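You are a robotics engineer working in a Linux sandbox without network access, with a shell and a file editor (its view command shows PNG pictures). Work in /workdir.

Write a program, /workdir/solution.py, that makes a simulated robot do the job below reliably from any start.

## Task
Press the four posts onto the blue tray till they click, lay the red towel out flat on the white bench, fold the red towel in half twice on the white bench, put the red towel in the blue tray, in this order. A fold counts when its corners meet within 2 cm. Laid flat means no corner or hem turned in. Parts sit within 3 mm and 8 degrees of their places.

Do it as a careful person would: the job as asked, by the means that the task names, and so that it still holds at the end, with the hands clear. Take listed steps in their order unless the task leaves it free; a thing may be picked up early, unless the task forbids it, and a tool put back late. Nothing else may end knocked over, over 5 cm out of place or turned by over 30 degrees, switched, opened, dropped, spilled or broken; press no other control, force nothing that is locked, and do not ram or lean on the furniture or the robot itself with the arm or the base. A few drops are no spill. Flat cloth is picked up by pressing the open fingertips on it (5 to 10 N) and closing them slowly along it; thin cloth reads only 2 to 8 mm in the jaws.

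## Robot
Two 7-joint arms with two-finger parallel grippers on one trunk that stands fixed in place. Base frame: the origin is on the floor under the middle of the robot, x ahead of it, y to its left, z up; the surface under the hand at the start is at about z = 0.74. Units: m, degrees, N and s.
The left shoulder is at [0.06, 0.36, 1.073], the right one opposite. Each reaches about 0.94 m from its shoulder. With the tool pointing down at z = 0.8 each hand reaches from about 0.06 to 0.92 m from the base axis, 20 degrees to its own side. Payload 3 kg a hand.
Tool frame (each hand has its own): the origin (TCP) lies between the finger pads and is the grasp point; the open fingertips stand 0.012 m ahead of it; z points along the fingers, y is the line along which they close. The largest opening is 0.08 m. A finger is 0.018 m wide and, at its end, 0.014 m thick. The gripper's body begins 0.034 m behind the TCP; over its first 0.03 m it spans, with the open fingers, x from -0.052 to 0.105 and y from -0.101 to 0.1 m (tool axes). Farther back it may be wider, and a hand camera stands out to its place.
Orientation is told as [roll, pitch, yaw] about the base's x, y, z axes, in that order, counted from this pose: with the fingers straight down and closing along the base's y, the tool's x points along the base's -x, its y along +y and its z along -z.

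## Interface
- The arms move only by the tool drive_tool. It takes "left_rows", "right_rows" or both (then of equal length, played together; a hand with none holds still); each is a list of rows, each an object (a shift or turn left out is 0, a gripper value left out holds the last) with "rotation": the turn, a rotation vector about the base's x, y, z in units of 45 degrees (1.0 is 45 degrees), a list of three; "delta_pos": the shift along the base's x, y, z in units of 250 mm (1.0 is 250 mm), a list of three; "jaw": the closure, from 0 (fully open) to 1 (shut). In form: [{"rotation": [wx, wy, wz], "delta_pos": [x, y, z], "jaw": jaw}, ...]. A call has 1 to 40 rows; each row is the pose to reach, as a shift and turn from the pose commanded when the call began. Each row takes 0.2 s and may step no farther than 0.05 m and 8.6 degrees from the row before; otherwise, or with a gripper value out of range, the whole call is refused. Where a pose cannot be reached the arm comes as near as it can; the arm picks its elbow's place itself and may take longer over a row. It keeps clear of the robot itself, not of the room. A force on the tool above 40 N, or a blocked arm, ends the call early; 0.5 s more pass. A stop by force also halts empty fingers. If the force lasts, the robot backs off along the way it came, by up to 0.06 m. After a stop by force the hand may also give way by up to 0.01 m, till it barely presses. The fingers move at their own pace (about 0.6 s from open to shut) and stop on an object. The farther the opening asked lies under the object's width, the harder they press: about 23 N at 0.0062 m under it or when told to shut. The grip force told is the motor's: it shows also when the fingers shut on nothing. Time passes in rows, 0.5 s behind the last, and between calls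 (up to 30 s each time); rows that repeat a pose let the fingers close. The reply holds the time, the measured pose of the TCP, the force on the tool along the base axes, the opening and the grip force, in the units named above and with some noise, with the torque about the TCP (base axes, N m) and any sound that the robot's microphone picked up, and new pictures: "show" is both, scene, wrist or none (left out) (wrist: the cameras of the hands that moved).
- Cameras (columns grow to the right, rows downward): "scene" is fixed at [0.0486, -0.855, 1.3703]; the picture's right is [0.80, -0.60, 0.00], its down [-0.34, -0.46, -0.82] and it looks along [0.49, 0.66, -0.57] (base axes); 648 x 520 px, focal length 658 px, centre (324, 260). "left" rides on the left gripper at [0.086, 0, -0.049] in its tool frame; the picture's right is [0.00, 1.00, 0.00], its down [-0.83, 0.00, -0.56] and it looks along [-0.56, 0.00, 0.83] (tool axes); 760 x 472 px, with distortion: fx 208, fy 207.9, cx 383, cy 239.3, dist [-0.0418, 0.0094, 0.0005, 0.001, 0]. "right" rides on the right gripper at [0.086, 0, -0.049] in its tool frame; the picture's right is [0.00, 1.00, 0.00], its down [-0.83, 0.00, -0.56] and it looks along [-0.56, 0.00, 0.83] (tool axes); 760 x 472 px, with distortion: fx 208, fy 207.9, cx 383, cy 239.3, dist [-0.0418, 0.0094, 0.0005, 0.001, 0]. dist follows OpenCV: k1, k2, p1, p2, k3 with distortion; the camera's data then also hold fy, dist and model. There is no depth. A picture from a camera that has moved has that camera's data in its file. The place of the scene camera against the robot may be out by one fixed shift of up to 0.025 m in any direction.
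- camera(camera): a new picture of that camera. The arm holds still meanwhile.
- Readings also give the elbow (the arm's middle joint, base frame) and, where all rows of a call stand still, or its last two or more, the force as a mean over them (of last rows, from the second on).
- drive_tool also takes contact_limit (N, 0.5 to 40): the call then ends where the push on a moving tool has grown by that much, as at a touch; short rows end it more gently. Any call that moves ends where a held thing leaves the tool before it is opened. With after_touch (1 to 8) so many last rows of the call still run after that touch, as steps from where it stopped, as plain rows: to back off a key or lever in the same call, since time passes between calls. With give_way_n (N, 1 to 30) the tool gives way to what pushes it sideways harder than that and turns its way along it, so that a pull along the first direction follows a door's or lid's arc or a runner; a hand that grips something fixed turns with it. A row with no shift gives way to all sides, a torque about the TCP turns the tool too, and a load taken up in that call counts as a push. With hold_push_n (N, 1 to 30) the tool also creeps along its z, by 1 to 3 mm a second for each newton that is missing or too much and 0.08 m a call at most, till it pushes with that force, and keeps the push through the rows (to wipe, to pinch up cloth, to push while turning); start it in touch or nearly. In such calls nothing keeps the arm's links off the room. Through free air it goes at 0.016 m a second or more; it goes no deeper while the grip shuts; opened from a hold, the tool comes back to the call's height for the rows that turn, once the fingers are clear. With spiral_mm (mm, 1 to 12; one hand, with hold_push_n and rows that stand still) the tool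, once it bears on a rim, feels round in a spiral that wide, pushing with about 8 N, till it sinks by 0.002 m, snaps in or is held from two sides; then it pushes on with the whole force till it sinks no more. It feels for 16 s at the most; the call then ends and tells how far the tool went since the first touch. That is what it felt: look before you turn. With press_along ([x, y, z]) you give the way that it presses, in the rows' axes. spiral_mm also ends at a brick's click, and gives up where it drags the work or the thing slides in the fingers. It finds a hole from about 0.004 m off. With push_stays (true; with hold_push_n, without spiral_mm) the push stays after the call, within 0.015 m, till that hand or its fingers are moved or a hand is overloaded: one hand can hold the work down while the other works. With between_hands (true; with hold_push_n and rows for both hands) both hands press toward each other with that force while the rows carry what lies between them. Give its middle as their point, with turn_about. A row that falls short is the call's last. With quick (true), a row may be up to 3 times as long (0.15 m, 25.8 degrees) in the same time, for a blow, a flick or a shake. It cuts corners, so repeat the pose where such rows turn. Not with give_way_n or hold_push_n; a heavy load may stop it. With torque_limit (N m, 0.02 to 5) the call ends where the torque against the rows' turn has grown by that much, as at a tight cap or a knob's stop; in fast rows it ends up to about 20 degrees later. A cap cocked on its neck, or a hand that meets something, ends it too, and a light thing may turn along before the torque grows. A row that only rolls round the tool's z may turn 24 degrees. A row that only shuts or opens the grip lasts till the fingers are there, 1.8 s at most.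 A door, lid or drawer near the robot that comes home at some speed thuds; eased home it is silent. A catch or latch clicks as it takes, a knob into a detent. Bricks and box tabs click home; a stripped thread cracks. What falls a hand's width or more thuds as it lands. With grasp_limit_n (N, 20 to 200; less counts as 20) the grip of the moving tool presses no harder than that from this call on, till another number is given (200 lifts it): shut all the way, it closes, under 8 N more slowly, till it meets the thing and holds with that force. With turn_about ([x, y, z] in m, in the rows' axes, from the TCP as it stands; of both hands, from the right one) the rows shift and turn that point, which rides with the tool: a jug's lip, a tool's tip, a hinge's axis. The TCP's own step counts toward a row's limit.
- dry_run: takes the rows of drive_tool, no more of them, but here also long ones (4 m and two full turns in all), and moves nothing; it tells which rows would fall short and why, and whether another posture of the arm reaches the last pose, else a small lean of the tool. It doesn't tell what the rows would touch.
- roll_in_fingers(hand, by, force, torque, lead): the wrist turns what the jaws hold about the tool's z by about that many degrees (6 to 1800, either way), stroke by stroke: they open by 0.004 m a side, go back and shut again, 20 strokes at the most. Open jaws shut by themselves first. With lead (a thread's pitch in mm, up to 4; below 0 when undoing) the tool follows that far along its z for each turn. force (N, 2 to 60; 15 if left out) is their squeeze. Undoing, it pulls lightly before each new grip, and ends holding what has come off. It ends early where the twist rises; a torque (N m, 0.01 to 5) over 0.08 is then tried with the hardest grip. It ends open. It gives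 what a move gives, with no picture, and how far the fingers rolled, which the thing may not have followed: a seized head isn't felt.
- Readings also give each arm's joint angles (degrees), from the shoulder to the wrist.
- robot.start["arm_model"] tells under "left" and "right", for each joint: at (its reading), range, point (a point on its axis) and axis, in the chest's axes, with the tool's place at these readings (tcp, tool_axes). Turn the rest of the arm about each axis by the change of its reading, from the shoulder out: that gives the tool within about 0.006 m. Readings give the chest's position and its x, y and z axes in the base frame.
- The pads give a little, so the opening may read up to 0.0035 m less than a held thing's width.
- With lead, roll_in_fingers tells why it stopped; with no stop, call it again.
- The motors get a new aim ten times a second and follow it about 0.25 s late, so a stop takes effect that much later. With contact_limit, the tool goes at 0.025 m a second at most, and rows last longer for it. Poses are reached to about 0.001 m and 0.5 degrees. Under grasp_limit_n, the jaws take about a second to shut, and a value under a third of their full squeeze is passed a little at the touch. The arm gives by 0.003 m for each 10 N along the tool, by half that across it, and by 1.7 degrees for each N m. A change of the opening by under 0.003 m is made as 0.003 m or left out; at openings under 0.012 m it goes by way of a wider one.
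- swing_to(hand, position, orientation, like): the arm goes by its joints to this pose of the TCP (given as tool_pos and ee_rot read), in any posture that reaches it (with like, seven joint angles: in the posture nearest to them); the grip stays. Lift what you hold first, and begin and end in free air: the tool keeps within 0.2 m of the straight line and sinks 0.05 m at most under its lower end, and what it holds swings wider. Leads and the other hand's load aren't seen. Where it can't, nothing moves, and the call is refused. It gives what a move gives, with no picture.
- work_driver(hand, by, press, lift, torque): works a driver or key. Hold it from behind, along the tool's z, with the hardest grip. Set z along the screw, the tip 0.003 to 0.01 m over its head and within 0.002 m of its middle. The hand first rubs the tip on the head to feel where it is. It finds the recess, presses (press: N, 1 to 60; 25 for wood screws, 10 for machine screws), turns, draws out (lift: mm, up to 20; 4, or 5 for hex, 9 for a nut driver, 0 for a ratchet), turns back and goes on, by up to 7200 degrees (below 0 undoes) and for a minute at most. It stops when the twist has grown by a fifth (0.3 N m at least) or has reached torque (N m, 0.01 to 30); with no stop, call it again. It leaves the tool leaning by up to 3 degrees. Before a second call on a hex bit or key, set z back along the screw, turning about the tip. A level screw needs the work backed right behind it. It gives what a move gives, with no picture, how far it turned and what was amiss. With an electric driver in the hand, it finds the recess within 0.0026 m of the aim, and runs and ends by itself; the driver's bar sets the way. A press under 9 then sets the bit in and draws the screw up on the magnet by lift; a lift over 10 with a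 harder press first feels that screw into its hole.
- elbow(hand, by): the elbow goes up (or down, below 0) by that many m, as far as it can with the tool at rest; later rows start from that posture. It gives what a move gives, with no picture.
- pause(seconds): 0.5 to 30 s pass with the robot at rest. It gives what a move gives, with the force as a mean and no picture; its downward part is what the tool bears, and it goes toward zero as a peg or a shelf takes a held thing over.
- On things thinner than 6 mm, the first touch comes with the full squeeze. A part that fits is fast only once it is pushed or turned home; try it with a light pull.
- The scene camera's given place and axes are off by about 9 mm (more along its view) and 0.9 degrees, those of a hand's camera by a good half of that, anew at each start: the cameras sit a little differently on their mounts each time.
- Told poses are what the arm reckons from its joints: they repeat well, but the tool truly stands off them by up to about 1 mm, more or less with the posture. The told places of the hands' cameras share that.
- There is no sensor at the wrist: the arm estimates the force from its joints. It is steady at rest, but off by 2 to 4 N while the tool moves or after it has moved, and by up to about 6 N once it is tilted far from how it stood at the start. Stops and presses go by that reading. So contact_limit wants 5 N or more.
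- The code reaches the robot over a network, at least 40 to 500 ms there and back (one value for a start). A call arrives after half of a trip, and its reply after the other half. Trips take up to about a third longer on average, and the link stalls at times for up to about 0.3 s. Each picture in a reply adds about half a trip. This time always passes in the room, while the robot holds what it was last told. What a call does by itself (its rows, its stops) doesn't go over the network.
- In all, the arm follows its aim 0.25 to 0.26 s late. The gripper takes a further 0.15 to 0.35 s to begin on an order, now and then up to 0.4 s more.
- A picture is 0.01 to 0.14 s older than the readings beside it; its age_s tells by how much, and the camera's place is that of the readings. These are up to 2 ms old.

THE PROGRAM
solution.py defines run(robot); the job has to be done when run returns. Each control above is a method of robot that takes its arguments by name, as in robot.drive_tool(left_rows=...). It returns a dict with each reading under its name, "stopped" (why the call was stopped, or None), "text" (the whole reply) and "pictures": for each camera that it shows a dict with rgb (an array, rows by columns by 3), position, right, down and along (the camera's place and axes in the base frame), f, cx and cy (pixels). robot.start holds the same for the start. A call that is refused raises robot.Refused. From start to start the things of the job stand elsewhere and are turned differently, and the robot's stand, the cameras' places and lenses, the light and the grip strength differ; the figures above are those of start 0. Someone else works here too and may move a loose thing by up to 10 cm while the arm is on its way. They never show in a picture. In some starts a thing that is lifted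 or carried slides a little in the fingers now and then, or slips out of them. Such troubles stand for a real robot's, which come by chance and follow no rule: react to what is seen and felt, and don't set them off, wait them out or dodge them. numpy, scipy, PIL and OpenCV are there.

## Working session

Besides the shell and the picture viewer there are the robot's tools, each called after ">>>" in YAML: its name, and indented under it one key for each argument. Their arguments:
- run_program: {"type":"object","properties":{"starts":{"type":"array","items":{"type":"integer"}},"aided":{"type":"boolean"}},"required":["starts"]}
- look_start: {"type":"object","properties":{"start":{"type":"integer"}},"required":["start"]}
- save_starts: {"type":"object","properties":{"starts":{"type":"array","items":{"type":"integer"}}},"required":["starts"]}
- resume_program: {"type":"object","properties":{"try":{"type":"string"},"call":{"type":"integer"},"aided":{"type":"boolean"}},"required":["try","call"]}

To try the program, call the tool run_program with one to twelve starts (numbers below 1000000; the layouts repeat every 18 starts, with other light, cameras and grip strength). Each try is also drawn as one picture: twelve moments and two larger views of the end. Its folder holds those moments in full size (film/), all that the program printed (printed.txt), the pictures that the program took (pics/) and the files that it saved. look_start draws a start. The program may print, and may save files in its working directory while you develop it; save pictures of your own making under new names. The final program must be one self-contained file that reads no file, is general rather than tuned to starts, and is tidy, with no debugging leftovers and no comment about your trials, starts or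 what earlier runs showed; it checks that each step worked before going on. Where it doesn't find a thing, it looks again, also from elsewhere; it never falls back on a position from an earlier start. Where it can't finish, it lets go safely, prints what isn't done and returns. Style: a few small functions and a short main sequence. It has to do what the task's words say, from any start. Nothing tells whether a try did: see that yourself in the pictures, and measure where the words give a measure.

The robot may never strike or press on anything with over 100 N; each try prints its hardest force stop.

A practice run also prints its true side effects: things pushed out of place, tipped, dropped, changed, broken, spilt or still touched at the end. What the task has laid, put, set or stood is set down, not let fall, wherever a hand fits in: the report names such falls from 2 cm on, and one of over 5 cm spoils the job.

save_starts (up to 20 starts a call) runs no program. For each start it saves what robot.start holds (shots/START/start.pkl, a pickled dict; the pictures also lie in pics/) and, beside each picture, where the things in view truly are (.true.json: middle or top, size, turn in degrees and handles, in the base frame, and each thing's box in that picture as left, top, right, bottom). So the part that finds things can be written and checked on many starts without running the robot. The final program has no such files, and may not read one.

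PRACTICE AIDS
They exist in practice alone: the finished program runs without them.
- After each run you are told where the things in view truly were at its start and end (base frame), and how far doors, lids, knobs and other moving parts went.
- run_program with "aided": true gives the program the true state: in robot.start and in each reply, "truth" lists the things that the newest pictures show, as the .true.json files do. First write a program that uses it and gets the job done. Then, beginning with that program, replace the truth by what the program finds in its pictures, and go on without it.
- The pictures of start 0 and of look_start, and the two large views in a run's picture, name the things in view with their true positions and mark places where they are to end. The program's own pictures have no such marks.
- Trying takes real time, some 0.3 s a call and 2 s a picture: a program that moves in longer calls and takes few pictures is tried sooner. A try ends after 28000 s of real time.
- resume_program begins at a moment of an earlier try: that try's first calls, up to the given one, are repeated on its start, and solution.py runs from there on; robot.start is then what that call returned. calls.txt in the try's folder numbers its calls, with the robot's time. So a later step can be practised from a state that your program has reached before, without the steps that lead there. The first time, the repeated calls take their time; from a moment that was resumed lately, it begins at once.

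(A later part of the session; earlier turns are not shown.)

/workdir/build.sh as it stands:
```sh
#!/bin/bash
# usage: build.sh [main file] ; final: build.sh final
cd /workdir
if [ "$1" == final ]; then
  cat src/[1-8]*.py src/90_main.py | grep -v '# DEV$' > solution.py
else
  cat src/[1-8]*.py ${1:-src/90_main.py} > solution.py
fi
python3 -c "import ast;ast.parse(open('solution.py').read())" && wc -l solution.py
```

View /workdir/v/a.png

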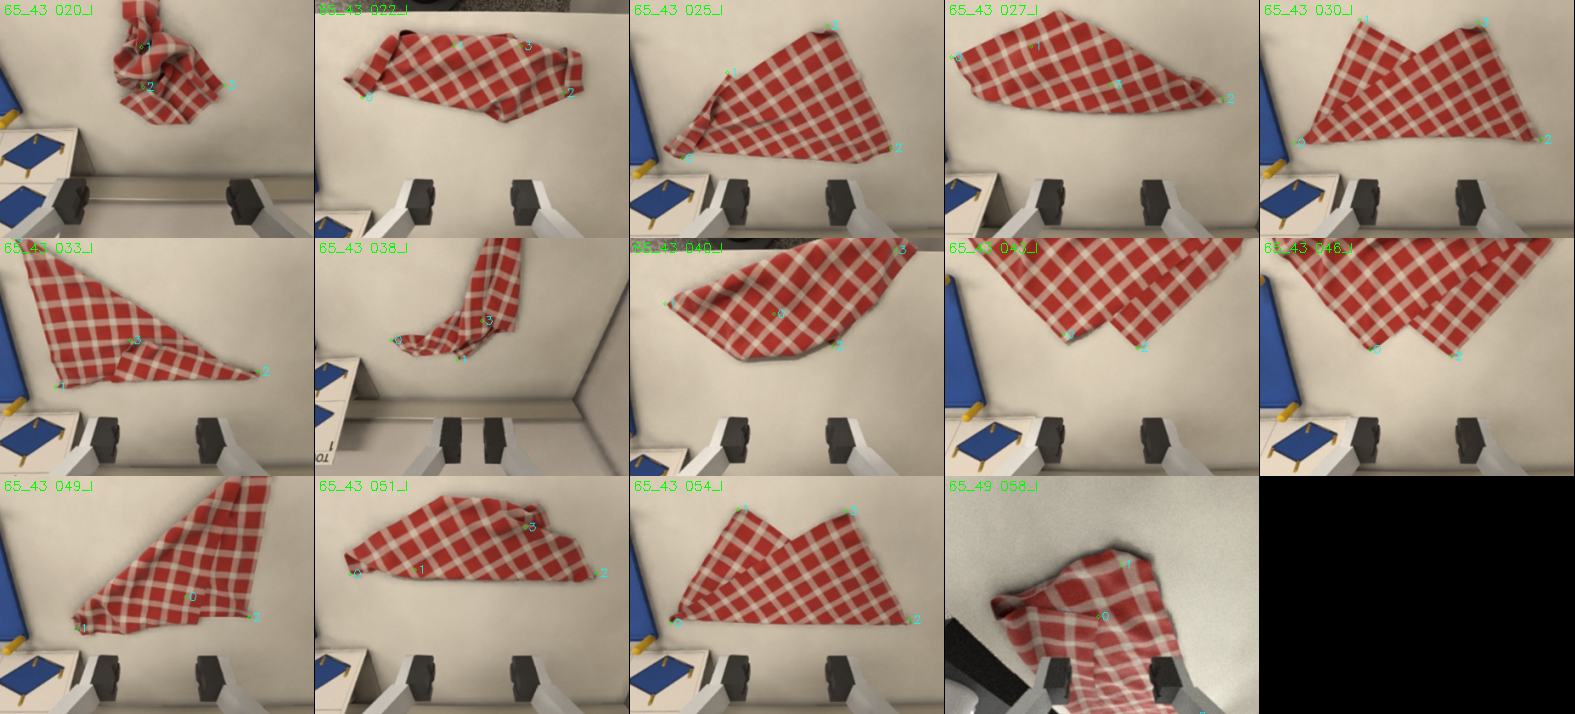

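```bash
cd /workdir && python3 dev/st.py 065 | cut -c1-200
```

```text
065_start135 fold toward 81
  near      L hand -137   9 85 F 0.5 low    0   0  1 top -138  18 77 || R hand -137  -1 85 F-0.3 low    0   0  4 top -140  12 73
  landed    L hand  -46   5 20 F-0.7 low    2   0  1 top  -47  15 13 || R hand  -36  -5 19 F-0.7 low    7   0  6 top  -39   7  7
  released  L hand  -46   5 60 F-0.3 low    2   0  1 top  -75   4  4 || R hand  -35  -4 59 F-2.2 low    7   0  5 top  -45   6 16
  wiped     L hand  -44   5 50 F-1.6 low    6   1  1 top  -78  15  4 || R hand  -34  -8 50 F-2.0 low    3   3  3 top    3  -2 11
  unrolled  L hand  -28   9 127 F 0.4 low   11   6  1 top  -75  24  4 || R hand  -18  26 124 F-2.5 low    3  16  4 top   -1  10 12
  seen      L hand -112  94 247 F-1.3 low   11   6  1 top  -75  24  4 || R hand -769 -124 310 F-2.0 low    3  16  4 top   -1  10 12
065_start135 fold toward -5
  near      L hand  -91  19 85 F 1.2 low    9  41  1|  -9 -41  4 top  -91  28 73|-102  21 109
  landed    L hand  -37  33 25 F 3.2 low   23  41  1|   2 -36  4 top  -36  41 14| -48  33 50
  released  L hand  -37  32 64 F-1.2 low   24  42  1|   2 -36  4 top  -37  45 19|  13  44 10
  wiped     L hand  -34  30 51 F-1.9 low   26  38  1|   3 -38  4 top    5  52 14|  21  39  4
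  unrolled  L hand  -18  81 128 F-0.8 low   29  29  1|   6 -48  4 top    9  44 14|  25  27  3
  seen      L hand    1 -80 246 F-0.3 low   29  29  1|   6 -48  4 top    9  44 14|  25  27  3
065_start19 fold toward 81
  near      L hand -132   2 85 F-1.3 low    0   0  1 top -148  13 81 || R hand -129 -16 85 F 1.3 low    0   0  4 top -131  -4 81
  landed    L hand  -37  11 20 F-0.5 low    0   0  1 top  -53  23 16 || R hand  -43  -8 20 F 2.3 low    3   0  4 top  -45   3 16
  released  L hand  -36  10 59 F-1.7 low    1   0  1 top  -50  18  4 || R hand  -43  -8 60 F 0.2 low    3   0  4 top  -48   8 11
  wiped     L hand  -35  10 49 F-2.4 low    0  -3  1 top    8  17 16 || R hand  -41  -9 51 F 1.2 low    0   0  2 top   -1   1  2
  unrolled  L hand  -18  21 123 F-0.9 low   -1 -10  1 top    6   4 17 || R hand  -25  23 125 F 0.5 low    1  -1  2 top   -1   7  4
  seen      L hand -114  86 297 F 0.1 low   -1 -10  1 top    6   4 17 || R hand -574 -95 309 F 2.1 low    1  -1  2 top   -1   7  4
065_start19 fold toward 172
  near      L hand  -97  19 86 F-0.5 low   -4  -1  2|   4   1  4 top  -98  22 73| -94  18 114
  landed    L hand  -39  10 23 F 1.0 low   -6  -2  5|   3   0  4 top  -40  13 13| -32   9 53
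  released  L hand  -39  10 63 F-3.0 low   -5  -3  2|   4   0  4 top  -65   5  9| -60   8 40
  wiped     L hand  -36  11 51 F-1.7 low    6  -1  1|  16   3  2 top   12   7 19|  13   1 19
  unrolled  L hand  -21   7 125 F-2.6 low    6  -6  1|  16  -1  2 top   12  -2 16|  16  -2 18
  seen      L hand -160 118 247 F-2.7 low    6  -6  1|  16  -1  2 top   12  -2 16|  16  -2 18
065_start23 fold toward 81
  near      L hand -130  39 85 F 3.7 low    0   0  1 top -139  35 60 || R hand -137   4 86 F 0.1 low    0   0 13 top -138   7 72
  landed    L hand  -46  22 20 F 3.1 low    2  -1  1 top  -63  17  3 || R hand  -40 -13 19 F 1.2 low    7   0 12 top  -42 -10  6
  released  L hand  -47  22 59 F 0.8 low    2  -1  1 top  -62  15 14 || R hand  -40 -13 59 F-0.5 low    5   0 13 top  -55  -6 13
  wiped     L hand  -43  22 50 F 0.6 low    2  -2  1 top  -12  21  2 || R hand  -38 -12 50 F-1.0 low   11  -1 13 top   -1  -4 23
  unrolled  L hand  -28  20 126 F-0.2 low    9   6  1 top    0  21  3 || R hand  -22  -6 121 F-1.0 low   12  12 13 top    0   9 23
  seen      L hand  -96 117 297 F 2.1 low    9   6  1 top    0  21  3 || R hand -618 -137 310 F 1.0 low   12  12 13 top    0   9 23
065_start23 fold toward 166
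  near      L hand  -83  10 85 F 2.0 low    0   5 21|   0  -5 13 top  -97  30 77 || R hand  181  73 86 F 1.0 low    0   0  1 top 
  landed    L hand  -36   3 23 F 2.9 low    0   3 22|   0  -7 13 top  -50  24 15 || R hand  265  68 23 F 1.8 low   58  33  1 top 
  released  L hand  -36   3 63 F 3.5 low    0   3 22|   0  -7 13 top  -64  12  7 || R hand  265  68 63 F-0.4 low   56  33  1 top 
  wiped     L hand  -34   4 51 F 0.2 low   17   2 17|   4  -6 12 top   -4  14 24 || R hand  268  68 48 F 0.6 low   78  41  1 top 
  unrolled  L hand  -19   2 126 F 0.3 low   16   0 17|   7  -9 11 top   -8   0 15 || R hand  283  70 126 F 0.4 low   91  44  1 top 
  seen      L hand -146 102 247 F 2.1 low   16   0 17|   7  -9 11 top   -8   0 15 || R hand  190 460 310 F-1.1 low   91  44  1 top 
065_start26 fold toward 81
  near      L hand -121  54 86 F 0.6 low    0   0  2 top -145  69 76 || R hand -139  37 86 F-1.9 low    0   0  1 top -140  47 72
  landed    L hand  -45  15 20 F 0.9 low   17 -11  1 top  -67  25 13 || R hand  -43  -5 19 F-0.7 low    5  -4  1 top  -42   2  5
  released  L hand  -45  15 59 F-1.8 low   17 -11  1 top  -72  17 11 || R hand  -42  -5 59 F-2.3 low    5  -4  1 top  -49   5  7
  wiped     L hand  -43  11 48 F-1.4 low   18 -12  1 top    2   1  5 || R hand  -41  -9 49 F-3.4 low    2  -7  1 top   -9  -6  4
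  unrolled  L hand  -25  49 123 F-0.7 low   17 -14  1 top    1  -9  5 || R hand  -23  33 125 F-1.9 low    5 -10  1 top   -7  -5  9
  seen      L hand  -91 102 297 F-2.3 low   17 -14  1 top    1  -9  5 || R hand -647 -40 310 F 1.5 low    5 -10  1 top   -7  -5  9
065_start26 fold toward -12
  near      L hand  -95   0 86 F 0.0 low   -2  -8  5|   2   8  1 top  -69 -43 96|-108 -12 93
  landed    L hand  -39  -8 23 F-0.6 low   -5  -6  5|  -3  11  1 top  -37 -31 49| -53 -19 30
  released  L hand  -39  -9 64 F-2.1 low   -5  -6  5|  -3  10  1 top  -76 -25 25| -75 -13  8
  wiped     L hand  -38  -8 50 F-2.1 low   11  -9  5|  14   7  1 top  -58 -28 13| -65 -17  7
  unrolled  L hand  -22  -6 126 F-2.0 low   10   1  5|  13  20  1 top  -59 -19 11| -67  -5  7
  seen      L hand  -44 -110 257 F-2.9 low   10   1  5|  13  20  1 top  -59 -19 11| -67  -5  7
065_start30 fold toward 91
  near      L hand -119   9 86 F-0.1 low    0   0 21 top -122   6 56 || R hand -137  -5 85 F 0.3 low    0   0  1 top -137  -1 80
  landed    L hand  -16  14 19 F 2.0 low    0  -1 21 top  -31  14  3 || R hand  -33  -1 20 F 1.5 low   24  -2  1 top  -32   3 15
  released  L hand  -16  14 60 F-0.3 low    1  -1 21 top  -40  11  3 || R hand  -33  -1 60 F-1.8 low   25   0  1 top  -35  11 14
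  wiped     L hand  -13  14 47 F 0.4 low    4  -8 16 top   28   1 14 || R hand  -31  -4 50 F-0.6 low   24   0  1 top   -4   0  4
  unrolled  L hand    1  13 126 F-0.4 low   11  -2 16 top   35   8 14 || R hand   -9  31 123 F-0.3 low   27  13  1 top    0  14  3
  seen      L hand  -83  78 247 F-0.6 low   11  -2 16 top   35   8 14 || R hand -597   8 310 F 0.8 low   27  13  1 top    0  14  3
065_start36 fold toward 63
  near      L hand -123  -5 85 F 1.2 low    0   0  2 top -123   0 86 || R hand -124 -32 85 F 0.8 low    0   0  1 top -125 -22 71
  landed    L hand  -45   9 20 F 1.9 low    3   0  3 top  -46  13 23 || R hand  -45 -16 20 F 0.6 low    6   0  1 top  -46  -6  6
  released  L hand  -44   9 60 F-1.2 low    4   0  3 top  -39   7 26 || R hand  -45 -16 60 F-0.3 low    8   1  1 top  -61  -2  8
  wiped     L hand  -43   9 49 F 0.2 low    0  -8  3 top    2  -3  2 || R hand  -43 -18 51 F 1.4 low   11   2  1 top   -3  -2 11
  unrolled  L hand  -28  10 124 F 0.4 low    0 -14  1 top    2 -11  1 || R hand  -29   9 126 F 0.5 low   11   1  1 top   -3   1 10
  seen      L hand  -95  82 297 F 0.1 low    0 -14  1 top    2 -11  1 || R hand -631 -353 310 F 0.2 low   11   1  1 top   -3   1 10
065_start46 fold toward 85
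  near      L hand -131  31 85 F 0.5 low    0   0  1 top -132  20 79 || R hand -138 -14 85 F-0.9 low    0   0  3 top -157   0 66
  landed    L hand  -35  25 20 F 1.2 low    1  -2  1 top  -37  14 14 || R hand  -38 -20 21 F 3.1 low   14  -1  3 top  -55  -9 16
  released  L hand  -35  26 59 F-1.0 low    2  -2  1 top  -40   8 14 || R hand  -38 -19 59 F-1.2 low   14  -1  3 top  -36 -14 26
  wiped     L hand  -34  20 52 F-0.8 low   -2  -7  1 top   11   9  2 || R hand  -36 -27 48 F-1.2 low   12  -3  1 top   12 -14  5
  unrolled  L hand  -12  65 125 F-2.5 low   -3  -9  1 top    7  -5  3 || R hand  -14  40 124 F-0.2 low   13  -5  1 top   10  -4  1
  seen      L hand -103 146 257 F-1.1 low   -3  -9  1 top    7  -5  3 || R hand -646  11 309 F 1.5 low   13  -5  1 top   10  -4  1
065_start46 fold toward -11
  near      L hand -104  -2 85 F-0.7 low    2  -4  1|  -2   4  3 top -104  -1 65|-105 -11 79
  landed    L hand  -44 -14 25 F 3.1 low    6   0  1|   0   8  4 top  -44 -13  5| -45 -23 19
  released  L hand  -45 -13 63 F-0.4 low    5   0  1|  -1   8  3 top  -52 -14 40| -55 -19 38
  wiped     L hand  -41 -14 50 F-0.7 low    3   0  1|  -1   9  2 top  -20  -1 18|   1 -11 21
  unrolled  L hand  -26 -11 125 F-1.9 low    4   3  1|  -1  12  2 top  -17   5 17|   1  -7 20
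  seen      L hand  -54 -112 257 F-0.2 low    4   3  1|  -1  12  2 top  -17   5 17|   1  -7 20
065_start47 fold toward 82
  near      L hand -137   5 85 F 1.7 low    0   0 18 top -139   6 56 || R hand -136   8 86 F 1.8 low    0   0  9 top -135  18 74
  landed    L hand  -44 -16 20 F 0.8 low   15 -11 13 top  -60 -16  2 || R hand  -44 -12 20 F 1.2 low    5   0  8 top  -43  -3  8
  released  L hand  -44 -15 59 F-0.8 low   15 -11 13 top  -61 -14  9 || R hand  -44 -12 60 F-0.6 low    6   0 10 top  -55   0  4
  wiped     L hand  -42 -20 48 F-0.8 low   12 -15 11 top   -1 -15  9 || R hand  -42 -15 51 F 0.3 low    2   1  7 top   -3  -8  9
  unrolled  L hand  -23  21 125 F-1.2 low   13 -13  9 top    0 -22  8 || R hand  -20  47 124 F 1.1 low    1   8  7 top    0   0 11
  seen      L hand  -93  85 296 F-0.3 low   13 -13  9 top    0 -22  8 || R hand -648 -25 310 F 0.8 low    1   8  7 top    0   0 11
065_start47 fold toward 168
  near      L hand -100  13 85 F 0.6 low    4   0  7|  -4   0 10 top -101  12 83|-101  23 81
  landed    L hand  -32  18 26 F 5.2 low    2  -3  7|  -7   1 14 top  -32  16 24| -32  27 23
  released  L hand  -31  18 63 F-1.3 low    2  -3  8|  -6   0 12 top  -26  17 31| -39  24 31
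  wiped     L hand  -29  18 50 F 0.2 low    2  -3  5|  -5  -2  5 top    7   9  2|  24  21 11
  unrolled  L hand  -14  15 125 F-0.9 low    2  -3  5|  -5  -2  5 top    8   6  2|  24  20 11
  seen      L hand -158 102 247 F-0.7 low    2  -3  5|  -5  -2  5 top    8   6  2|  24  20 11
```

```bash
cd /workdir && grep -n '^def ' dev/x*.py | cut -c1-150; cat dev/xb.sh; cat dev/x_base.py; ls runs | tr '\n' ' ' | cut -c1-3000
```

```text
dev/x1.py:1:def experiment(robot):
dev/x1.py:40:def run(robot):
dev/x10.py:1:def experiment(robot):
dev/x10.py:3:def mid(cell):
dev/x10.py:5:def rest(cell):
dev/x10.py:7:def unroll(cell, arms, way, back=.038, **k):
dev/x10.py:16:def u1(cell, **k):
dev/x10.py:22:def s1(cell, moves, d=.35, fold=None):
dev/x10.py:29:def f12(cell):
dev/x10.py:33:def inch(cell, spot, shift, force=5, wide=.06):
dev/x10.py:44:def i1(cell):
dev/x10.py:51:def t1(cell, moves):
dev/x2.py:1:def experiment(robot):
dev/x3.py:1:def experiment(robot):
dev/x4.py:1:def setup(robot):
dev/x4.py:5:def experiment(robot):
dev/x5.py:1:def stacks(cell):
dev/x5.py:3:def report(cell, tag, outs, pic=True):
dev/x5.py:10:def jaws(cell, arms, openings, **o):
dev/x5.py:12:def cycle(cell, outs, inset, opening, rel_h, rel_w, press, skew=0):
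dev/x5.py:24:def experiment(robot):
dev/x6.py:6:def truth(cell, tag, pic=False):
dev/x6.py:9:def doubling(length):
dev/x6.py:11:def top(cell, spot, d=.28):
dev/x6.py:13:def zlay(cell, places, facing, end, length, held, free, press, over=0, drift=.7, pics=True):
dev/x6.py:39:def one(cell, end=(.585, .03, 0, -90)):
dev/x6.py:44:def experiment(robot):
dev/x6.py:46:def iron(cell, arm, tip, out, force=6):
dev/x6.py:54:def two(cell, irn=True, end=(.53, .2, 0, 180), inn=.03, scoop=(.018, .052, .024), press=False, over=0):
dev/x6.py:61:def line(cell, end=(.73, .11, 0, 0), scoop=(.018, .052, .024), left='pinch', steps=((.34, .2), (.31, .15), (.23, .14), (.04, .012), (0, .
dev/x6.py:78:def rel(cell, tag, outs, idx, pic=False):
dev/x6.py:86:def lab(cell, r=(.012, .06), l=(.012, .06), force=5, cycles=1):
dev/x6.py:101:def lab1(cell, plan=((0, .012, .06, 5), (1, .012, .06, 5), (0, .017, .07, 5), (1, .017, .07, 5))):
dev/x7.py:1:def setup(robot):
dev/x7.py:5:def truth(cell, tag, pic=False):
dev/x7.py:8:def experiment(robot):
dev/x7.py:10:def both(cell):
dev/x7.py:14:def second(cell):
dev/x7.py:18:def jaws(cell, arm, e, widths, rolls=None, **o):
dev/x7.py:23:def lab(cell, tests):
dev/x8.py:1:def setup(robot):
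dev/x8.py:5:def truth(cell, tag, pic=False):
dev/x8.py:8:def experiment(robot):
dev/x8.py:10:def looks(hold, tag):
dev/x8.py:13:def over(cell, size, facing, depth=.05, aside=.012, gap=.008, path=None, sweep=.06, low=.03, then=None):
dev/x8.py:37:def carry(cell, towel, facing, steps=((.30, .155), (.24, .10), (.16, .05), (.05, .035), (0, .012))):
dev/x8.py:44:def drag(cell, facing=0, depth=.04, lift=.03, axle=.09):
dev/x8.py:56:def slide(cell, arm, a, b, turn, yaws, force=5, opening=.08, z=.004):
dev/x8.py:63:def drag2(cell, facing=0, depth=.03, lift=.025, short=False):
dev/x8.py:76:def drag3(cell, depth=.055, lift=.022, short=False, bias=0., aim=None):
dev/x8.py:87:def drag4(cell, inset=.02, opening=.065, lift=.03):
dev/x9.py:1:def experiment(robot):
dev/x9.py:3:def see(cell, d=.42):
dev/x9.py:6:def fold(cell, pairs, length, **k):
dev/x9.py:9:def b1(cell, inset=.075):
dev/x9.py:12:def b2(cell, inset=.05, lift=.225, gap=.008, depth=.05, arm='left', facing=90, creased=0):
dev/x_base.py:1:def truth_cell(robot, st):
dev/x_base.py:12:def pop():
dev/x_base.py:14:def run(robot):
dev/x_base.py:17:def setup(robot):
dev/x_fold.py:1:def corner_grip(c, k, mid=None):
dev/x_fold.py:4:def relay(cell, c, pairs, zone):
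dev/x_fold.py:12:def order(c):
dev/x_fold.py:16:def arc(a, b, height, z1):
dev/x_fold.py:19:def pinch_corners(cell, poses, outs, ks, inset, opening, skews=(20, -20, 0, 35)):
dev/x_fold.py:32:def fold_one(cell, c, height=.125, z1=.008, opening=.04, over=0, push=3, inset=.021, end=135, spread=0, skews=(20, -20, 0, 35), speed
dev/x_fold.py:50:def gaps(c):
dev/x_fold.py:53:def fold_two(cell, c, kind='B', tilts=(15, 50), opening=.05, inset=.012, height=.17, z1=.012, across=.08, push=7):
dev/x_fold.py:67:def carry(cell, c, u, v, opening=.06, inset=.02, across=.06, push=7):
dev/x_fold.py:78:def mid_fold(cell, c, opening=.04, inset=.014, way=-1, push=None, shift=0, lift=.21, speed=.12, stretch=0):
dev/x_fold.py:96:def z_fold(cell, c, opening=.04, inset=.02, x0=.45, push=3, drop=.345):
dev/x_fold.py:115:def trail_way(arm, end, d, yaw, length, z0=0):
dev/x_fold.py:118:def mid_two(cell, c, hands=2, opening=.04, push=7, inset=.014, yend=.0, shift=0, lean=12):
dev/x_fold.py:140:def layers(cell, c, tests):
cd /workdir; printf '%s\n' "$@" > dev/queue; cat src/90_main.py dev/x_base.py dev/x10.py > /tmp/m.py; ./build.sh /tmp/m.py
def truth_cell(robot, st):
    import json
    s = pickle.load(open(f'/workdir/shots/{st % 18}/start.pkl', 'rb'))
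    if 'arm_model' not in robot.start:
        robot.start['arm_model'] = s['arm_model']; robot.start.setdefault('chest position', s['chest position'])
    cell = Cell(robot)
    T = {t['name']: t for c in ('scene', 'left', 'right') for t in json.load(open(f'/workdir/shots/{st % 18}/pics/000_{c}.true.json'))['things']}
    cell.tray = np.array([*T['blue tray']['centre'][:2], T['blue tray']['yaw']])
    cell.front, cell.end = T['white bench']['top'][0] - .338, T['white bench']['top'][1] + .615
    for a in (cell.left, cell.right): a.yaw = a.read('ee_rot')[2]
    return cell
def pop():
    L = open('/workdir/dev/queue').read().split('\n'); open('/workdir/dev/queue', 'w').write('\n'.join(L[1:])); log('VARIANT', L[0]); return eval(L[0])
def run(robot):
    try: experiment(robot)
    except Exception: log(traceback.format_exc()); print('FAILED')
def setup(robot):
    cell = truth_cell(robot, 1); cell.fitted = [0, 1, 2, 3]; cell.leaflet = np.array([.825, -.185, 2])
    cell.left.mount = pickle.load(open('/workdir/runs/010_start1/p028_left.pkl', 'rb'))[2]; cell.right.mount = pickle.load(open('/workdir/runs/010_start1/p019_right.pkl', 'rb'))[2]
    return cell
002_start0 003_start1 003_start4 004_start0 004_start10 004_start14 004_start16 004_start2 004_start4 004_start5 004_start7 005_start0 005_start1 005_start3 006_start0 006_start1 006_start2 006_start3 007_start0 007_start10 007_start16 007_start2 007_start3 007_start9 009_start27 009_start45 009_start9 010_start1 010_start11 010_start17 010_start2 010_start4 010_start7 011_start1 012_start1 013_start1 014_start1 015_start1 016_start1 017_start1 018_start1 019_start1 020_start1 021_start1 022_start1 023_start1 024_start1 025_start1 026_start1 027_start1 028_start1 029_start1 030_start1 031_start1 032_start1 033_start1 034_start1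 035_start1 036_start1 037_start1 038_start1 039_start1 040_start1 041_start1 042_start1 043_start1 044_start1 045_start1 046_start0 046_start12 046_start13 046_start14 046_start15 046_start17 046_start3 046_start4 046_start5 046_start6 046_start7 046_start8 047_start1 048_start1 049_start1 050_start1 051_start1 052_start1 053_start1 054_start1 055_start1 056_start1 057_start1 058_start1 059_start1 060_start1 061_start18 061_start21 061_start22 061_start24 061_start25 061_start27 061_start28 061_start29 061_start31 061_start32 061_start33 061_start34 062_start1 063_start1 064_start1 065_start135 065_start19 065_start23 065_start26 065_start30 065_start35 065_start36 065_start43 065_start46 065_start47 065_start49 065_start50 
```

```bash
cd /workdir && cat dev/x10.py; cat dev/off.py
```

```text
def experiment(robot):
    cell = setup(robot); f, k = pop(); f(cell, **k)
def mid(cell):
    cell.call('camera', camera='scene'); towel_truth(cell); return cell.mid
def rest(cell):
    put_in_tray(cell, *spread_and_fold(cell, mid(cell))); scene(cell, 'end')
def unroll(cell, arms, way, back=.038, **k):
    roots = {a: np.array([*a.pose[:2], PINCH_Z, *a.pose[3:]]) for a in arms}
    cell.drive({a: [a.pose, a.pose, a.pose] for a in arms}, opening=.02)
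    cell.drive({a: [raised(a.pose, .04)] for a in arms}, speed=.1)
    for a in arms: a.look()
    towel_truth(cell, 'opened')
    stroke(cell, {a: (r - [*(back * heading(way)), 0, 0, 0], way) for a, r in roots.items()}, **k)
    for a in arms: a.look()
    towel_truth(cell, 'unrolled')
def u1(cell, **k):
    LIMIT[0] = 420
    unroll(cell, [cell.right, cell.left], 90, **k)
    Hold.sweep_out = lambda h: unroll(cell, list(h.grips), h.stations[-1, 3], **k)
    t = look_at_towel(cell, cell.mid, .35)
    fold_towel(cell, t, HALF, 0, [0] if 0 else [180])
def s1(cell, moves, d=.35, fold=None):
    LIMIT[0] = 480
    t = look_at_towel(cell, mid(cell), d); lie = box_round(t.rim)[3]
    for dx, dy, turn in moves:
        m = box_round(t.rim)[0]; l0 = lie
        t, lie = shift_towel(cell, t, lie, m + [dx, dy], lie + turn); log('SLID got', box_round(t.rim)[0] - m, lie - l0, t.area)
    if fold: fold_towel(cell, t, HALF, lie, (0, 180))
def f12(cell):
    LIMIT[0] = 600
    t = look_at_towel(cell, mid(cell)); t, crease = fold_towel(cell, t, TOWEL, 90); log('STAGE fold1')
    fold_towel(cell, t, HALF, crease + 90, [0, 180]); log('STAGE fold2')
def inch(cell, spot, shift, force=5, wide=.06):
    d, g = unit(shift), np.linalg.norm(shift); way = bearing(d)
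    pinch = Pinch((0, 0), (0, 0), wide, [(turn, tilt, abs(tilt) / 25) for turn in (-90, 90) for tilt in (0, -15, 15)])
    holds = [Hold(cell, {arm: (Corner(spot, way, 0, 1), pinch)}, way) for arm in (cell.left, cell.right)]
    hold = min((h for h in holds if h.plan([h.start + [*shift, .003, 0]])), key=lambda h: h.cost)
    hold.hover(); arm, = hold.plans; pose = hold.plans[arm][2][1]
    arm.move([raised(pose, .03), raised(pose, .006)], speed=.1, opening=wide)
    push = pressing(arm, force)
    rows = [(0, 0)] * 5 + [(p / 2, p) for p in (.33, .66, 1, 1)] + [(1 - p / 2, p) for p in (.66, .33, 0, 0)]
    cell.call('drive_tool', **{f'{arm.name}_rows': [{'jaw': float(1 - (wide - c * g) / .08), 'delta_pos': [*(m * shift / .25).tolist(), 0.]} for m, c in rows]}, **push)
    lift_off(cell, [arm]); arm.look(); log('INCH', spot, shift); return towel_truth(cell, 'inched')
def i1(cell):
    LIMIT[0] = 330
    c = scene(cell, 'before')
    c = inch(cell, c[3, :2] + [-.05, -.02], np.array([.015, .0]))
    c = inch(cell, c[2, :2] + [.018, -.05], np.array([0, .015]))
    c = inch(cell, c[2, :2] + [.018, -.05], np.array([0, -.015]))
    c = inch(cell, c[3, :2] + [-.04, -.04], np.array([.01, .01]))
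def t1(cell, moves):
    LIMIT[0] = time.time() - T0 + 250
    c = scene(cell, 'before'); arms = {cell.left: 1, cell.right: -1}
    for back, inset, apart, force in moves:
        spots = {cell.left: c[0, :2] + [-inset, -back], cell.right: c[1, :2] + [inset, -back]}
        P = {a: np.array([*spots[a], PINCH_Z, *a.pose[3:]]) for a in arms}
        cell.drive({a: [raised(p, .04)] * 3 + [raised(p, .007)] for a, p in P.items()}, speed=.12, opening=0)
        for a in arms: a.set_jaws([0] * 7, **pressing(a, force))
        cell.drive({a: [a.pose + [s * apart, 0, 0, 0, 0]] * 2 for a, s in arms.items()}, speed=.02)
        scene(cell, 'drawn')
        lift_off(cell, arms)
        for a in arms: a.look()
        c = towel_truth(cell, 'free')
import glob,json,sys
exec(''.join(open(f).read() for f in sorted(glob.glob('/workdir/src/[1-8]*.py'))))
np.set_printoptions(precision=4,suppress=True,linewidth=200)
log=lambda *a: print(*a) if VERB[0] else None
VERB=[0]
def tr(st,name):
    for c in ('scene','right','left'):
        T=[t for t in json.load(open(f'/workdir/shots/{st%18}/pics/000_{c}.true.json'))['things'] if t['name']==name]
        if T: return T
class Rb: pass
def mkcell(st):
    r=Rb(); r.start=pickle.load(open(f'/workdir/shots/{st%18}/start.pkl','rb')); c=Cell(r)
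    T=tr(st,'blue tray')[0]; c.tray=np.array([*T['centre'][:2],T['yaw']]); B=tr(st,'white bench')[0]['top']
    c.front=B[0]-.338; c.end=c.tray[1]+BENCH_LEFT
    L=tr(st,'leaflet'); c.leaflet=np.array([L[0]['centre'][0]-.095,L[0]['centre'][1],L[0]['yaw']+90]) if L else None
    if c.leaflet is None: c.leaflet=np.array([c.front+.46,B[1]-.32,0])
    return c
def load(f):
    p=pickle.load(open(f,'rb')); v=View(p[0],p[2]); v.truth=p[1]; v.pose=p[3]; return v
def why(arm,ways,opening=.04,n=3):
    ways=np.array([[w[0],*w] for w in ways],float); W=np.repeat(ways,len(POSTURES),0); seeds=np.tile(POSTURES,(len(ways),1))
    seeds[:,0]-=arm.side*bearing((W[:,0,:2]-arm.shoulder).T)
    q,alive=arm.inverse(W[:,0],seeds,rounds=20); P=densify(W,.04,12); out=[]; worst=np.zeros(len(W)); wi=[None]*len(W)
    for k in range(P.shape[1]):
        if not alive.any(): break
        idx=np.where(alive)[0]; q[idx],ok=arm.inverse(P[idx,k],q[idx]); d=arm.discomfort(q[idx],opening,alone=True)
        for i,o,dd in zip(idx,ok,d):
            c,r=arm.spheres(q[i][None],opening); g=(arm.cell.clearance(c)-r)[0]
            info=(k,P.shape[1],P[i,k].round(2).tolist(),q[i].round().tolist(),'reach' if not o else 'gap %d %.3f'%(g.argmin(),g.min()))
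            if not o or np.isinf(dd): alive[i]=False; out.append(info)
            elif dd>worst[i]: worst[i]=dd; wi[i]=info
    print(arm.name,'alive',alive.sum())
    for o in sorted(out,key=lambda o:-o[0])[:3*n:3]: print('   dies',o)
    for i in sorted(np.where(alive)[0],key=lambda i:worst[i])[:1]: print('   best',worst[i].round(2),wi[i])
import sys; sys.path.insert(0,'/workdir/dev'); from mont import mont
def truthc(v):
    for t in v.truth or []:
        if t['name']=='red towel': return np.array(t['own_corners'])
def rect(v,mid,half,px,z=.742):
    half=np.zeros(2)+half
    im=v.sample(level_grid(mid[0]-np.arange(-half[0],half[0],px),mid[1]-np.arange(-half[1],half[1],px),z))
    im=np.ascontiguousarray(np.clip(im*200/max(np.percentile(im,85),1),0,255).astype(np.uint8)[...,::-1])
    return im,(lambda p: tuple(int(round(a)) for a in ((np.array(mid[:2])-np.array(p[:2])+half)/px)[::-1]))
def marks(im,to,v):
    c=truthc(v)
    if c is not None:
        for k,p in enumerate(c):
            u=to(v.spots(v.pixels(p),.742)[0]); cv2.circle(im,u,3,(0,255,0),1); cv2.putText(im,str(k),(u[0]+4,u[1]+4),0,.45,(255,0,0),1)
def fingers(im,to,x,y,yaw,op):
    for s in (-1,1):
        P=[to(np.array([x,y])+spin(yaw)@[a,s*b]) for a,b in ((-.009,op/2),(.009,op/2),(.009,op/2+.014),(-.009,op/2+.014))]
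        cv2.polylines(im,[np.array(P)],True,(255,0,0),1)
def save(ims,cols,w,h,labels=None): cv2.imwrite('/workdir/v/a.png',mont(ims,cols,w,h,labels))
```

```bash
cd /workdir && sed -n 76,175p dev/x_fold.py; grep -l -E 'VARIANT.*(mid_|layers)' runs/*/log.txt
```

```text
    arm.move(way[2:5], speed=.15); gaps(scene(cell, 'carried')); arm.move(way[5:], speed=.12); let_go(cell, plans)
    arm.look_at(cell.tray[:2], .3, tilts=(25, 15, 0)); gaps(towel_truth(cell, 'in tray'))
def mid_fold(cell, c, opening=.04, inset=.014, way=-1, push=None, shift=0, lift=.21, speed=.12, stretch=0):
    q = order(c); choices = {}; v = unit(q[2] + q[3] - q[0] - q[1]); u = spin(-90) @ v
    x0 = .47 if way < 0 else .66
    for arm, spot in ((cell.right, (q[0] + q[1]) / 2 + inset * v + shift * u), (cell.left, (q[2] + q[3]) / 2 - inset * v + shift * u)):
        ways = []
        for flip in (0, 180):
            a = leaning(arm, spot, PINCH_Z, bearing(v) + flip); y = spot[1] + arm.side * stretch
            P = lambda back, h: leaning(arm, np.array([x0 - way * back, y]), PINCH_Z + h, a[3])
            ways.append([above(arm, a), a, raised(a, lift), P(.23, lift), P(.2, .17), P(.12, .1), P(.04, .02), P(0, .004)])
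        choices[arm] = ways, 0
    plans = plan_together(choices)
    cell.left.park(); cell.right.park(); hover(plans)
    ok = pinch(cell, {a: p[2][1] for a, p in plans.items()}, opening); log('FOLD1', ok)
    cell.drive({a: p[2][2:4] for a, p in plans.items()}, speed=.15); gaps(scene(cell, 'hung'))
    cell.drive({a: p[2][4:] for a, p in plans.items()}, speed=speed); gaps(scene(cell, 'held'))
    cell.drive({a: [a.pose] for a in plans}, opening=.03); cell.drive({a: [raised(a.pose, .035), above(a, a.pose)] for a in plans}, speed=.12)
    c = top(cell, np.array([.56, q[:, 1].mean()]), 'fold 1', .27); gaps(c)
    return c, q
def z_fold(cell, c, opening=.04, inset=.02, x0=.45, push=3, drop=.345):
    q = order(c); choices = {}; outs = {}
    for arm, near, far, other in ((cell.right, q[0], q[1], q[3]), (cell.left, q[3], q[2], q[0])):
        out = outs[arm] = bearing(unit(near - far) + unit(near - other))
        a = leaning(arm, near - inset * heading(out), PINCH_Z, out + 180); a[3] = wrap(a[3]); y = a[1]
        P = lambda x, h: leaning(arm, np.array([x0 + x, y]), PINCH_Z + h, a[3], 22 + 100 * h)
        choices[arm] = [[above(arm, a), a, P(.08, .2), P(.06, drop + .03), P(-.02, drop + .02), P(0, drop - .005), P(.15, drop - .14), P(.18, .16), P(.15, .14), P(.08, .1), P(.03, .04), P(.014, .008)]], 0
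    plans = plan_together(choices)
    cell.left.park(); cell.right.park(); hover(plans)
    ok = pinch_corners(cell, {a: p[2][1] for a, p in plans.items()}, outs, None, inset, opening, (0, 20, -20)); log('FOLD1', ok)
    cell.drive({a: p[2][2:5] for a, p in plans.items()}, speed=.15); gaps(scene(cell, 'hung'))
    cell.drive({a: p[2][5:-2] for a, p in plans.items()}, speed=.12); cell.left.look(); cell.right.look(); c = scene(cell, 'half')
    low = sorted(sorted(c, key=lambda p: p[2])[:2], key=lambda p: p[1]); ends = {}
    for (a, p), tip in zip(plans.items(), low):
        e = leaning(a, tip[:2] - inset * heading(outs[a]), PINCH_Z + .006, p[2][1][3]); ends[a] = [e + [.016, 0, .035, 0, 0], e]
    cell.drive(ends, speed=.1); gaps(scene(cell, 'held'))
    let_go(cell, plans, push=push)
    c = top(cell, np.array([.56, q[:, 1].mean()]), 'fold 1', .27); gaps(c)
    return c, q
def trail_way(arm, end, d, yaw, length, z0=0):
    steps = [(length + .09, length + .03), (length + .06, length + .002), (length - .03, length - .04), (.045, .025), (0, .004)]
    return [leaning(arm, end - back * d, PINCH_Z + z0 + h, yaw) for back, h in steps]
def mid_two(cell, c, hands=2, opening=.04, push=7, inset=.014, yend=.0, shift=0, lean=12):
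    q = order(c); left, right = q[2:].mean(0), q[:2].mean(0); v = unit(left - right); u = spin(-90) @ v; m = (left + right) / 2 + shift * v
    if (cell.mid - m) @ u > 0: u = -u
    d = np.array([0, -1.]); plans = None
    for arms in ([(cell.right, cell.left), (cell.left, cell.right)] if hands == 2 else [(cell.left,)]):
        choices = {}
        for arm, s in zip(arms, (.172 - inset, inset) if hands == 2 else (.085,)):
            spot = m - s * u; ways = []
            for yaw in ([bearing(u) + 180 * (s < .08)] if hands == 2 else [bearing(u), bearing(u) + 180]):
                a = np.array([*spot, PINCH_Z + .001, yaw, -lean * (hands == 2)])
                w = np.array([raised(a, .1), a, raised(a, .27), *trail_way(arm, np.array([spot[0], yend]), d, yaw, .245)]); w[:, 4] = a[4]; ways.append(w)
            choices[arm] = ways, 0
        plans = plan_together(choices); log('plans', plans and [p[0] for p in plans.values()])
        if plans: break
    cell.left.park(); cell.right.park()
    for arm, plan in plans.items(): log('swing', arm.take_up([plan]) is not None)
    ok = pinch(cell, {a: p[2][1] for a, p in plans.items()}, opening, push); log('FOLD2', ok)
    cell.drive({a: p[2][2:4] for a, p in plans.items()}, speed=.12); gaps(scene(cell, 'hung'))
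    cell.drive({a: p[2][4:] for a, p in plans.items()}, speed=.12); gaps(scene(cell, 'held'))
    cell.drive({a: [a.pose] for a in plans}, opening=.03); cell.drive({a: [raised(a.pose, .12)] for a in plans}, speed=.12)
    c = top(cell, np.array([m[0] - .08, yend + .12]), 'fold 2', .25); gaps(c)
    return c
def layers(cell, c, tests):
    q = order(c); left, right = q[2:].mean(0), q[:2].mean(0); v = unit(left - right); u = spin(-90) @ v
    if (cell.mid - left) @ u > 0: u = -u
    poses, choices = {}, {}
    for arm, tip, s, (kind, inset, across, opening, push) in zip((cell.right, cell.left), (c[2, :2], c[1, :2]), (1, -1), tests):
        spot = tip + s * inset * v - across * u; yaw = {'B': bearing(v), 'C': bearing(u), 'A': bearing(u - s * v)}[kind]
        choices[arm] = [[above(arm, a), a] for a in (leaning(arm, spot, PINCH_Z + .001, yaw + f) for f in (0, 180))], 0
    plans = plan_together(choices); cell.left.park(); hover(plans)
    for (arm, p), t in zip(plans.items(), tests):
        pinch(cell, {arm: p[2][1]}, *t[3:]); log('PINCH', t, arm.read('grip_width'), arm.read('grip_force'))
    cell.drive({a: [raised(a.pose, .16)] for a in plans}, speed=.15); gaps(scene(cell, 'lifted')); log('PINCH', np.array([a.read('grip_width') for a in plans]))
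runs/025_start1/log.txt
runs/027_start1/log.txt
runs/028_start1/log.txt
runs/029_start1/log.txt
runs/030_start1/log.txt
runs/031_start1/log.txt
runs/032_start1/log.txt
runs/033_start1/log.txt
```

```bash
cd /workdir && for f in $(grep -l -E 'VARIANT.*(mid_|layers)' runs/*/log.txt); do echo == $f; grep -v -E '^ *[0-9]+ +(t |\[|plan|kept)' $f | cut -c1-260 | head -40; done
```

```text
== runs/025_start1/log.txt
   1 VARIANT mid_fold, dict()
   1 TOWEL  [[0.762, 0.512, 0.747], [0.416, 0.498, 0.745], [0.423, -0.009, 0.749], [0.772, 0.007, 0.741]] 0.97 0.752
  25 FOLD1 True
  41 TOWEL hung [[0.711, 0.508, 0.788], [0.688, 0.506, 0.792], [0.685, -0.007, 0.789], [0.69, 0.004, 0.789]] 0.12 0.965
  41 GAPS {'01': 23, '23': 12} z [0.788, 0.792, 0.789, 0.789]
  61 TOWEL held [[0.633, 0.509, 0.748], [0.626, 0.508, 0.741], [0.628, -0.008, 0.741], [0.632, 0.011, 0.743]] 0.49 0.762
  61 GAPS {'01': 7, '23': 19} z [0.748, 0.741, 0.741, 0.743]
  77 TOWEL fold 1 [[0.633, 0.509, 0.748], [0.626, 0.508, 0.741], [0.628, -0.008, 0.741], [0.632, 0.011, 0.743]] 0.5 0.76
  77 GAPS {'01': 7, '23': 19} z [0.748, 0.741, 0.741, 0.743]
== runs/027_start1/log.txt
   1 VARIANT mid_fold, dict(way=1, opening=.05, shift=.006)
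   1 TOWEL  [[0.762, 0.512, 0.747], [0.416, 0.498, 0.745], [0.423, -0.009, 0.749], [0.772, 0.007, 0.741]] 0.97 0.752
  44 FOLD1 True
  64 TOWEL hung [[0.442, 0.508, 0.802], [0.41, 0.502, 0.778], [0.431, -0.012, 0.787], [0.438, 0.003, 0.802]] 0.13 0.964
  64 GAPS {'01': 33, '23': 17} z [0.802, 0.778, 0.787, 0.802]
  92 TOWEL held [[0.578, 0.498, 0.741], [0.493, 0.503, 0.743], [0.494, -0.013, 0.742], [0.515, 0.001, 0.741]] 0.53 0.763
  92 GAPS {'01': 85, '23': 25} z [0.741, 0.743, 0.742, 0.741]
 115 TOWEL fold 1 [[0.577, 0.498, 0.741], [0.493, 0.503, 0.743], [0.494, -0.013, 0.743], [0.515, 0.001, 0.742]] 0.54 0.758
 115 GAPS {'01': 84, '23': 25} z [0.741, 0.743, 0.743, 0.742]
== runs/028_start1/log.txt
  93 VARIANT mid_two, dict(hands=1)
  93 TOWEL  [[0.633, 0.509, 0.748], [0.626, 0.508, 0.741], [0.628, -0.008, 0.741], [0.632, 0.011, 0.743]] 0.5 0.76
  98 swing True
 130 FOLD2 True
 149 TOWEL hung [[0.561, 0.36, 0.753], [0.557, 0.332, 0.741], [0.472, 0.239, 0.741], [0.538, 0.28, 0.763]] 0.12 1.027
 149 GAPS {'01': 28, '03': 83, '13': 55, '23': 78} z [0.753, 0.741, 0.741, 0.763]
 171 TOWEL held [[0.565, 0.252, 0.752], [0.537, 0.245, 0.742], [0.471, 0.209, 0.743], [0.538, 0.209, 0.744]] 0.27 0.786
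 171 GAPS {'01': 29, '02': 103, '03': 51, '12': 75, '13': 36, '23': 67} z [0.752, 0.742, 0.743, 0.744]
 187 TOWEL fold 2 [[0.565, 0.253, 0.752], [0.537, 0.245, 0.742], [0.471, 0.209, 0.742], [0.538, 0.209, 0.744]] 0.27 0.786
 187 GAPS {'01': 29, '02': 104, '03': 52, '12': 75, '13': 36, '23': 67} z [0.752, 0.742, 0.742, 0.744]
== runs/029_start1/log.txt
   1 VARIANT mid_two, dict(hands=2)
   1 TOWEL  [[0.633, 0.509, 0.748], [0.626, 0.508, 0.741], [0.628, -0.008, 0.741], [0.632, 0.011, 0.743]] 0.5 0.76
  10 Traceback (most recent call last):
  File "solution.py", line 1001, in run
    try: experiment(robot)
         ~~~~~~~~~~^^^^^^^
  File "solution.py", line 1148, in experiment
    f(cell, c, **v)
    ~^^^^^^^^^^^^^^
  File "solution.py", line 1135, in mid_two
    for arm, plan in plans.items(): log('swing', arm.take_up([plan]) is not None)
                     ^^^^^^^^^^^
AttributeError: 'NoneType' object has no attribute 'items'

== runs/030_start1/log.txt
   1 VARIANT layers, dict(tests=[('B',.014,.087,.04,7),('B',.014,.087,.07,7)])
   1 TOWEL  [[0.633, 0.509, 0.748], [0.626, 0.508, 0.741], [0.628, -0.008, 0.741], [0.632, 0.011, 0.743]] 0.5 0.76
  24 PINCH ('B', 0.014, 0.087, 0.04, 7) 0.0025 36.6
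  69 PINCH ('B', 0.014, 0.087, 0.07, 7) 0.0097 36.0
  79 TOWEL lifted [[0.547, 0.506, 0.828], [0.621, 0.509, 0.741], [0.627, -0.006, 0.741], [0.534, 0.006, 0.826]] 0.31 0.913
  79 GAPS {'01': 74, '23': 94} z [0.828, 0.741, 0.741, 0.826]
  79 PINCH [0.0025, 0.0094]
== runs/031_start1/log.txt
   1 VARIANT layers, dict(tests=[('B',.014,.087,.045,15),('B',.014,.087,.045,3)])
   1 TOWEL  [[0.633, 0.509, 0.748], [0.626, 0.508, 0.741], [0.628, -0.008, 0.741], [0.632, 0.011, 0.743]] 0.5 0.76
  51 PINCH ('B', 0.014, 0.087, 0.045, 15) 0.0065 6.8
  77 PINCH ('B', 0.014, 0.087, 0.045, 3) 0.0 28.3
  89 TOWEL lifted [[0.636, 0.476, 0.748], [0.628, 0.476, 0.741], [0.639, -0.021, 0.741], [0.533, -0.001, 0.813]] 0.45 0.9
  89 GAPS {'01': 8, '23': 108} z [0.748, 0.741, 0.741, 0.813]
  89 PINCH [0.0018, 0.0]
== runs/032_start1/log.txt
   1 VARIANT layers, dict(tests=[('C',.022,.087,.06,7),('C',.012,.087,.04,7)])
   1 TOWEL  [[0.633, 0.509, 0.748], [0.626, 0.508, 0.741], [0.628, -0.008, 0.741], [0.632, 0.011, 0.743]] 0.5 0.76
  21 PINCH ('C', 0.022, 0.087, 0.06, 7) 0.004 9.5
  37 PINCH ('C', 0.012, 0.087, 0.04, 7) 0.0 29.2
  45 TOWEL lifted [[0.635, 0.413, 0.749], [0.63, 0.416, 0.741], [0.592, -0.035, 0.884], [0.594, -0.028, 0.887]] 0.4 0.925
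  45 GAPS {'01': 6, '23': 7} z [0.749, 0.741, 0.884, 0.887]
  45 PINCH [0.0036, 0.0]
== runs/033_start1/log.txt
   1 VARIANT layers, dict(tests=[('A',.022,.022,.07,7),('A',.015,.015,.05,7)])
   1 TOWEL  [[0.633, 0.509, 0.748], [0.626, 0.508, 0.741], [0.628, -0.008, 0.741], [0.632, 0.011, 0.743]] 0.5 0.76
  85 PINCH ('A', 0.022, 0.022, 0.07, 7) 0.0043 12.9
 104 PINCH ('A', 0.015, 0.015, 0.05, 7) 0.0018 33.1
 113 TOWEL lifted [[0.631, 0.498, 0.894], [0.736, 0.424, 0.741], [0.623, -0.006, 0.918], [0.609, 0.012, 0.924]] 0.38 0.924
 113 GAPS {'23': 23} z [0.894, 0.741, 0.918, 0.924]
 113 PINCH [0.004, 0.0018]
```

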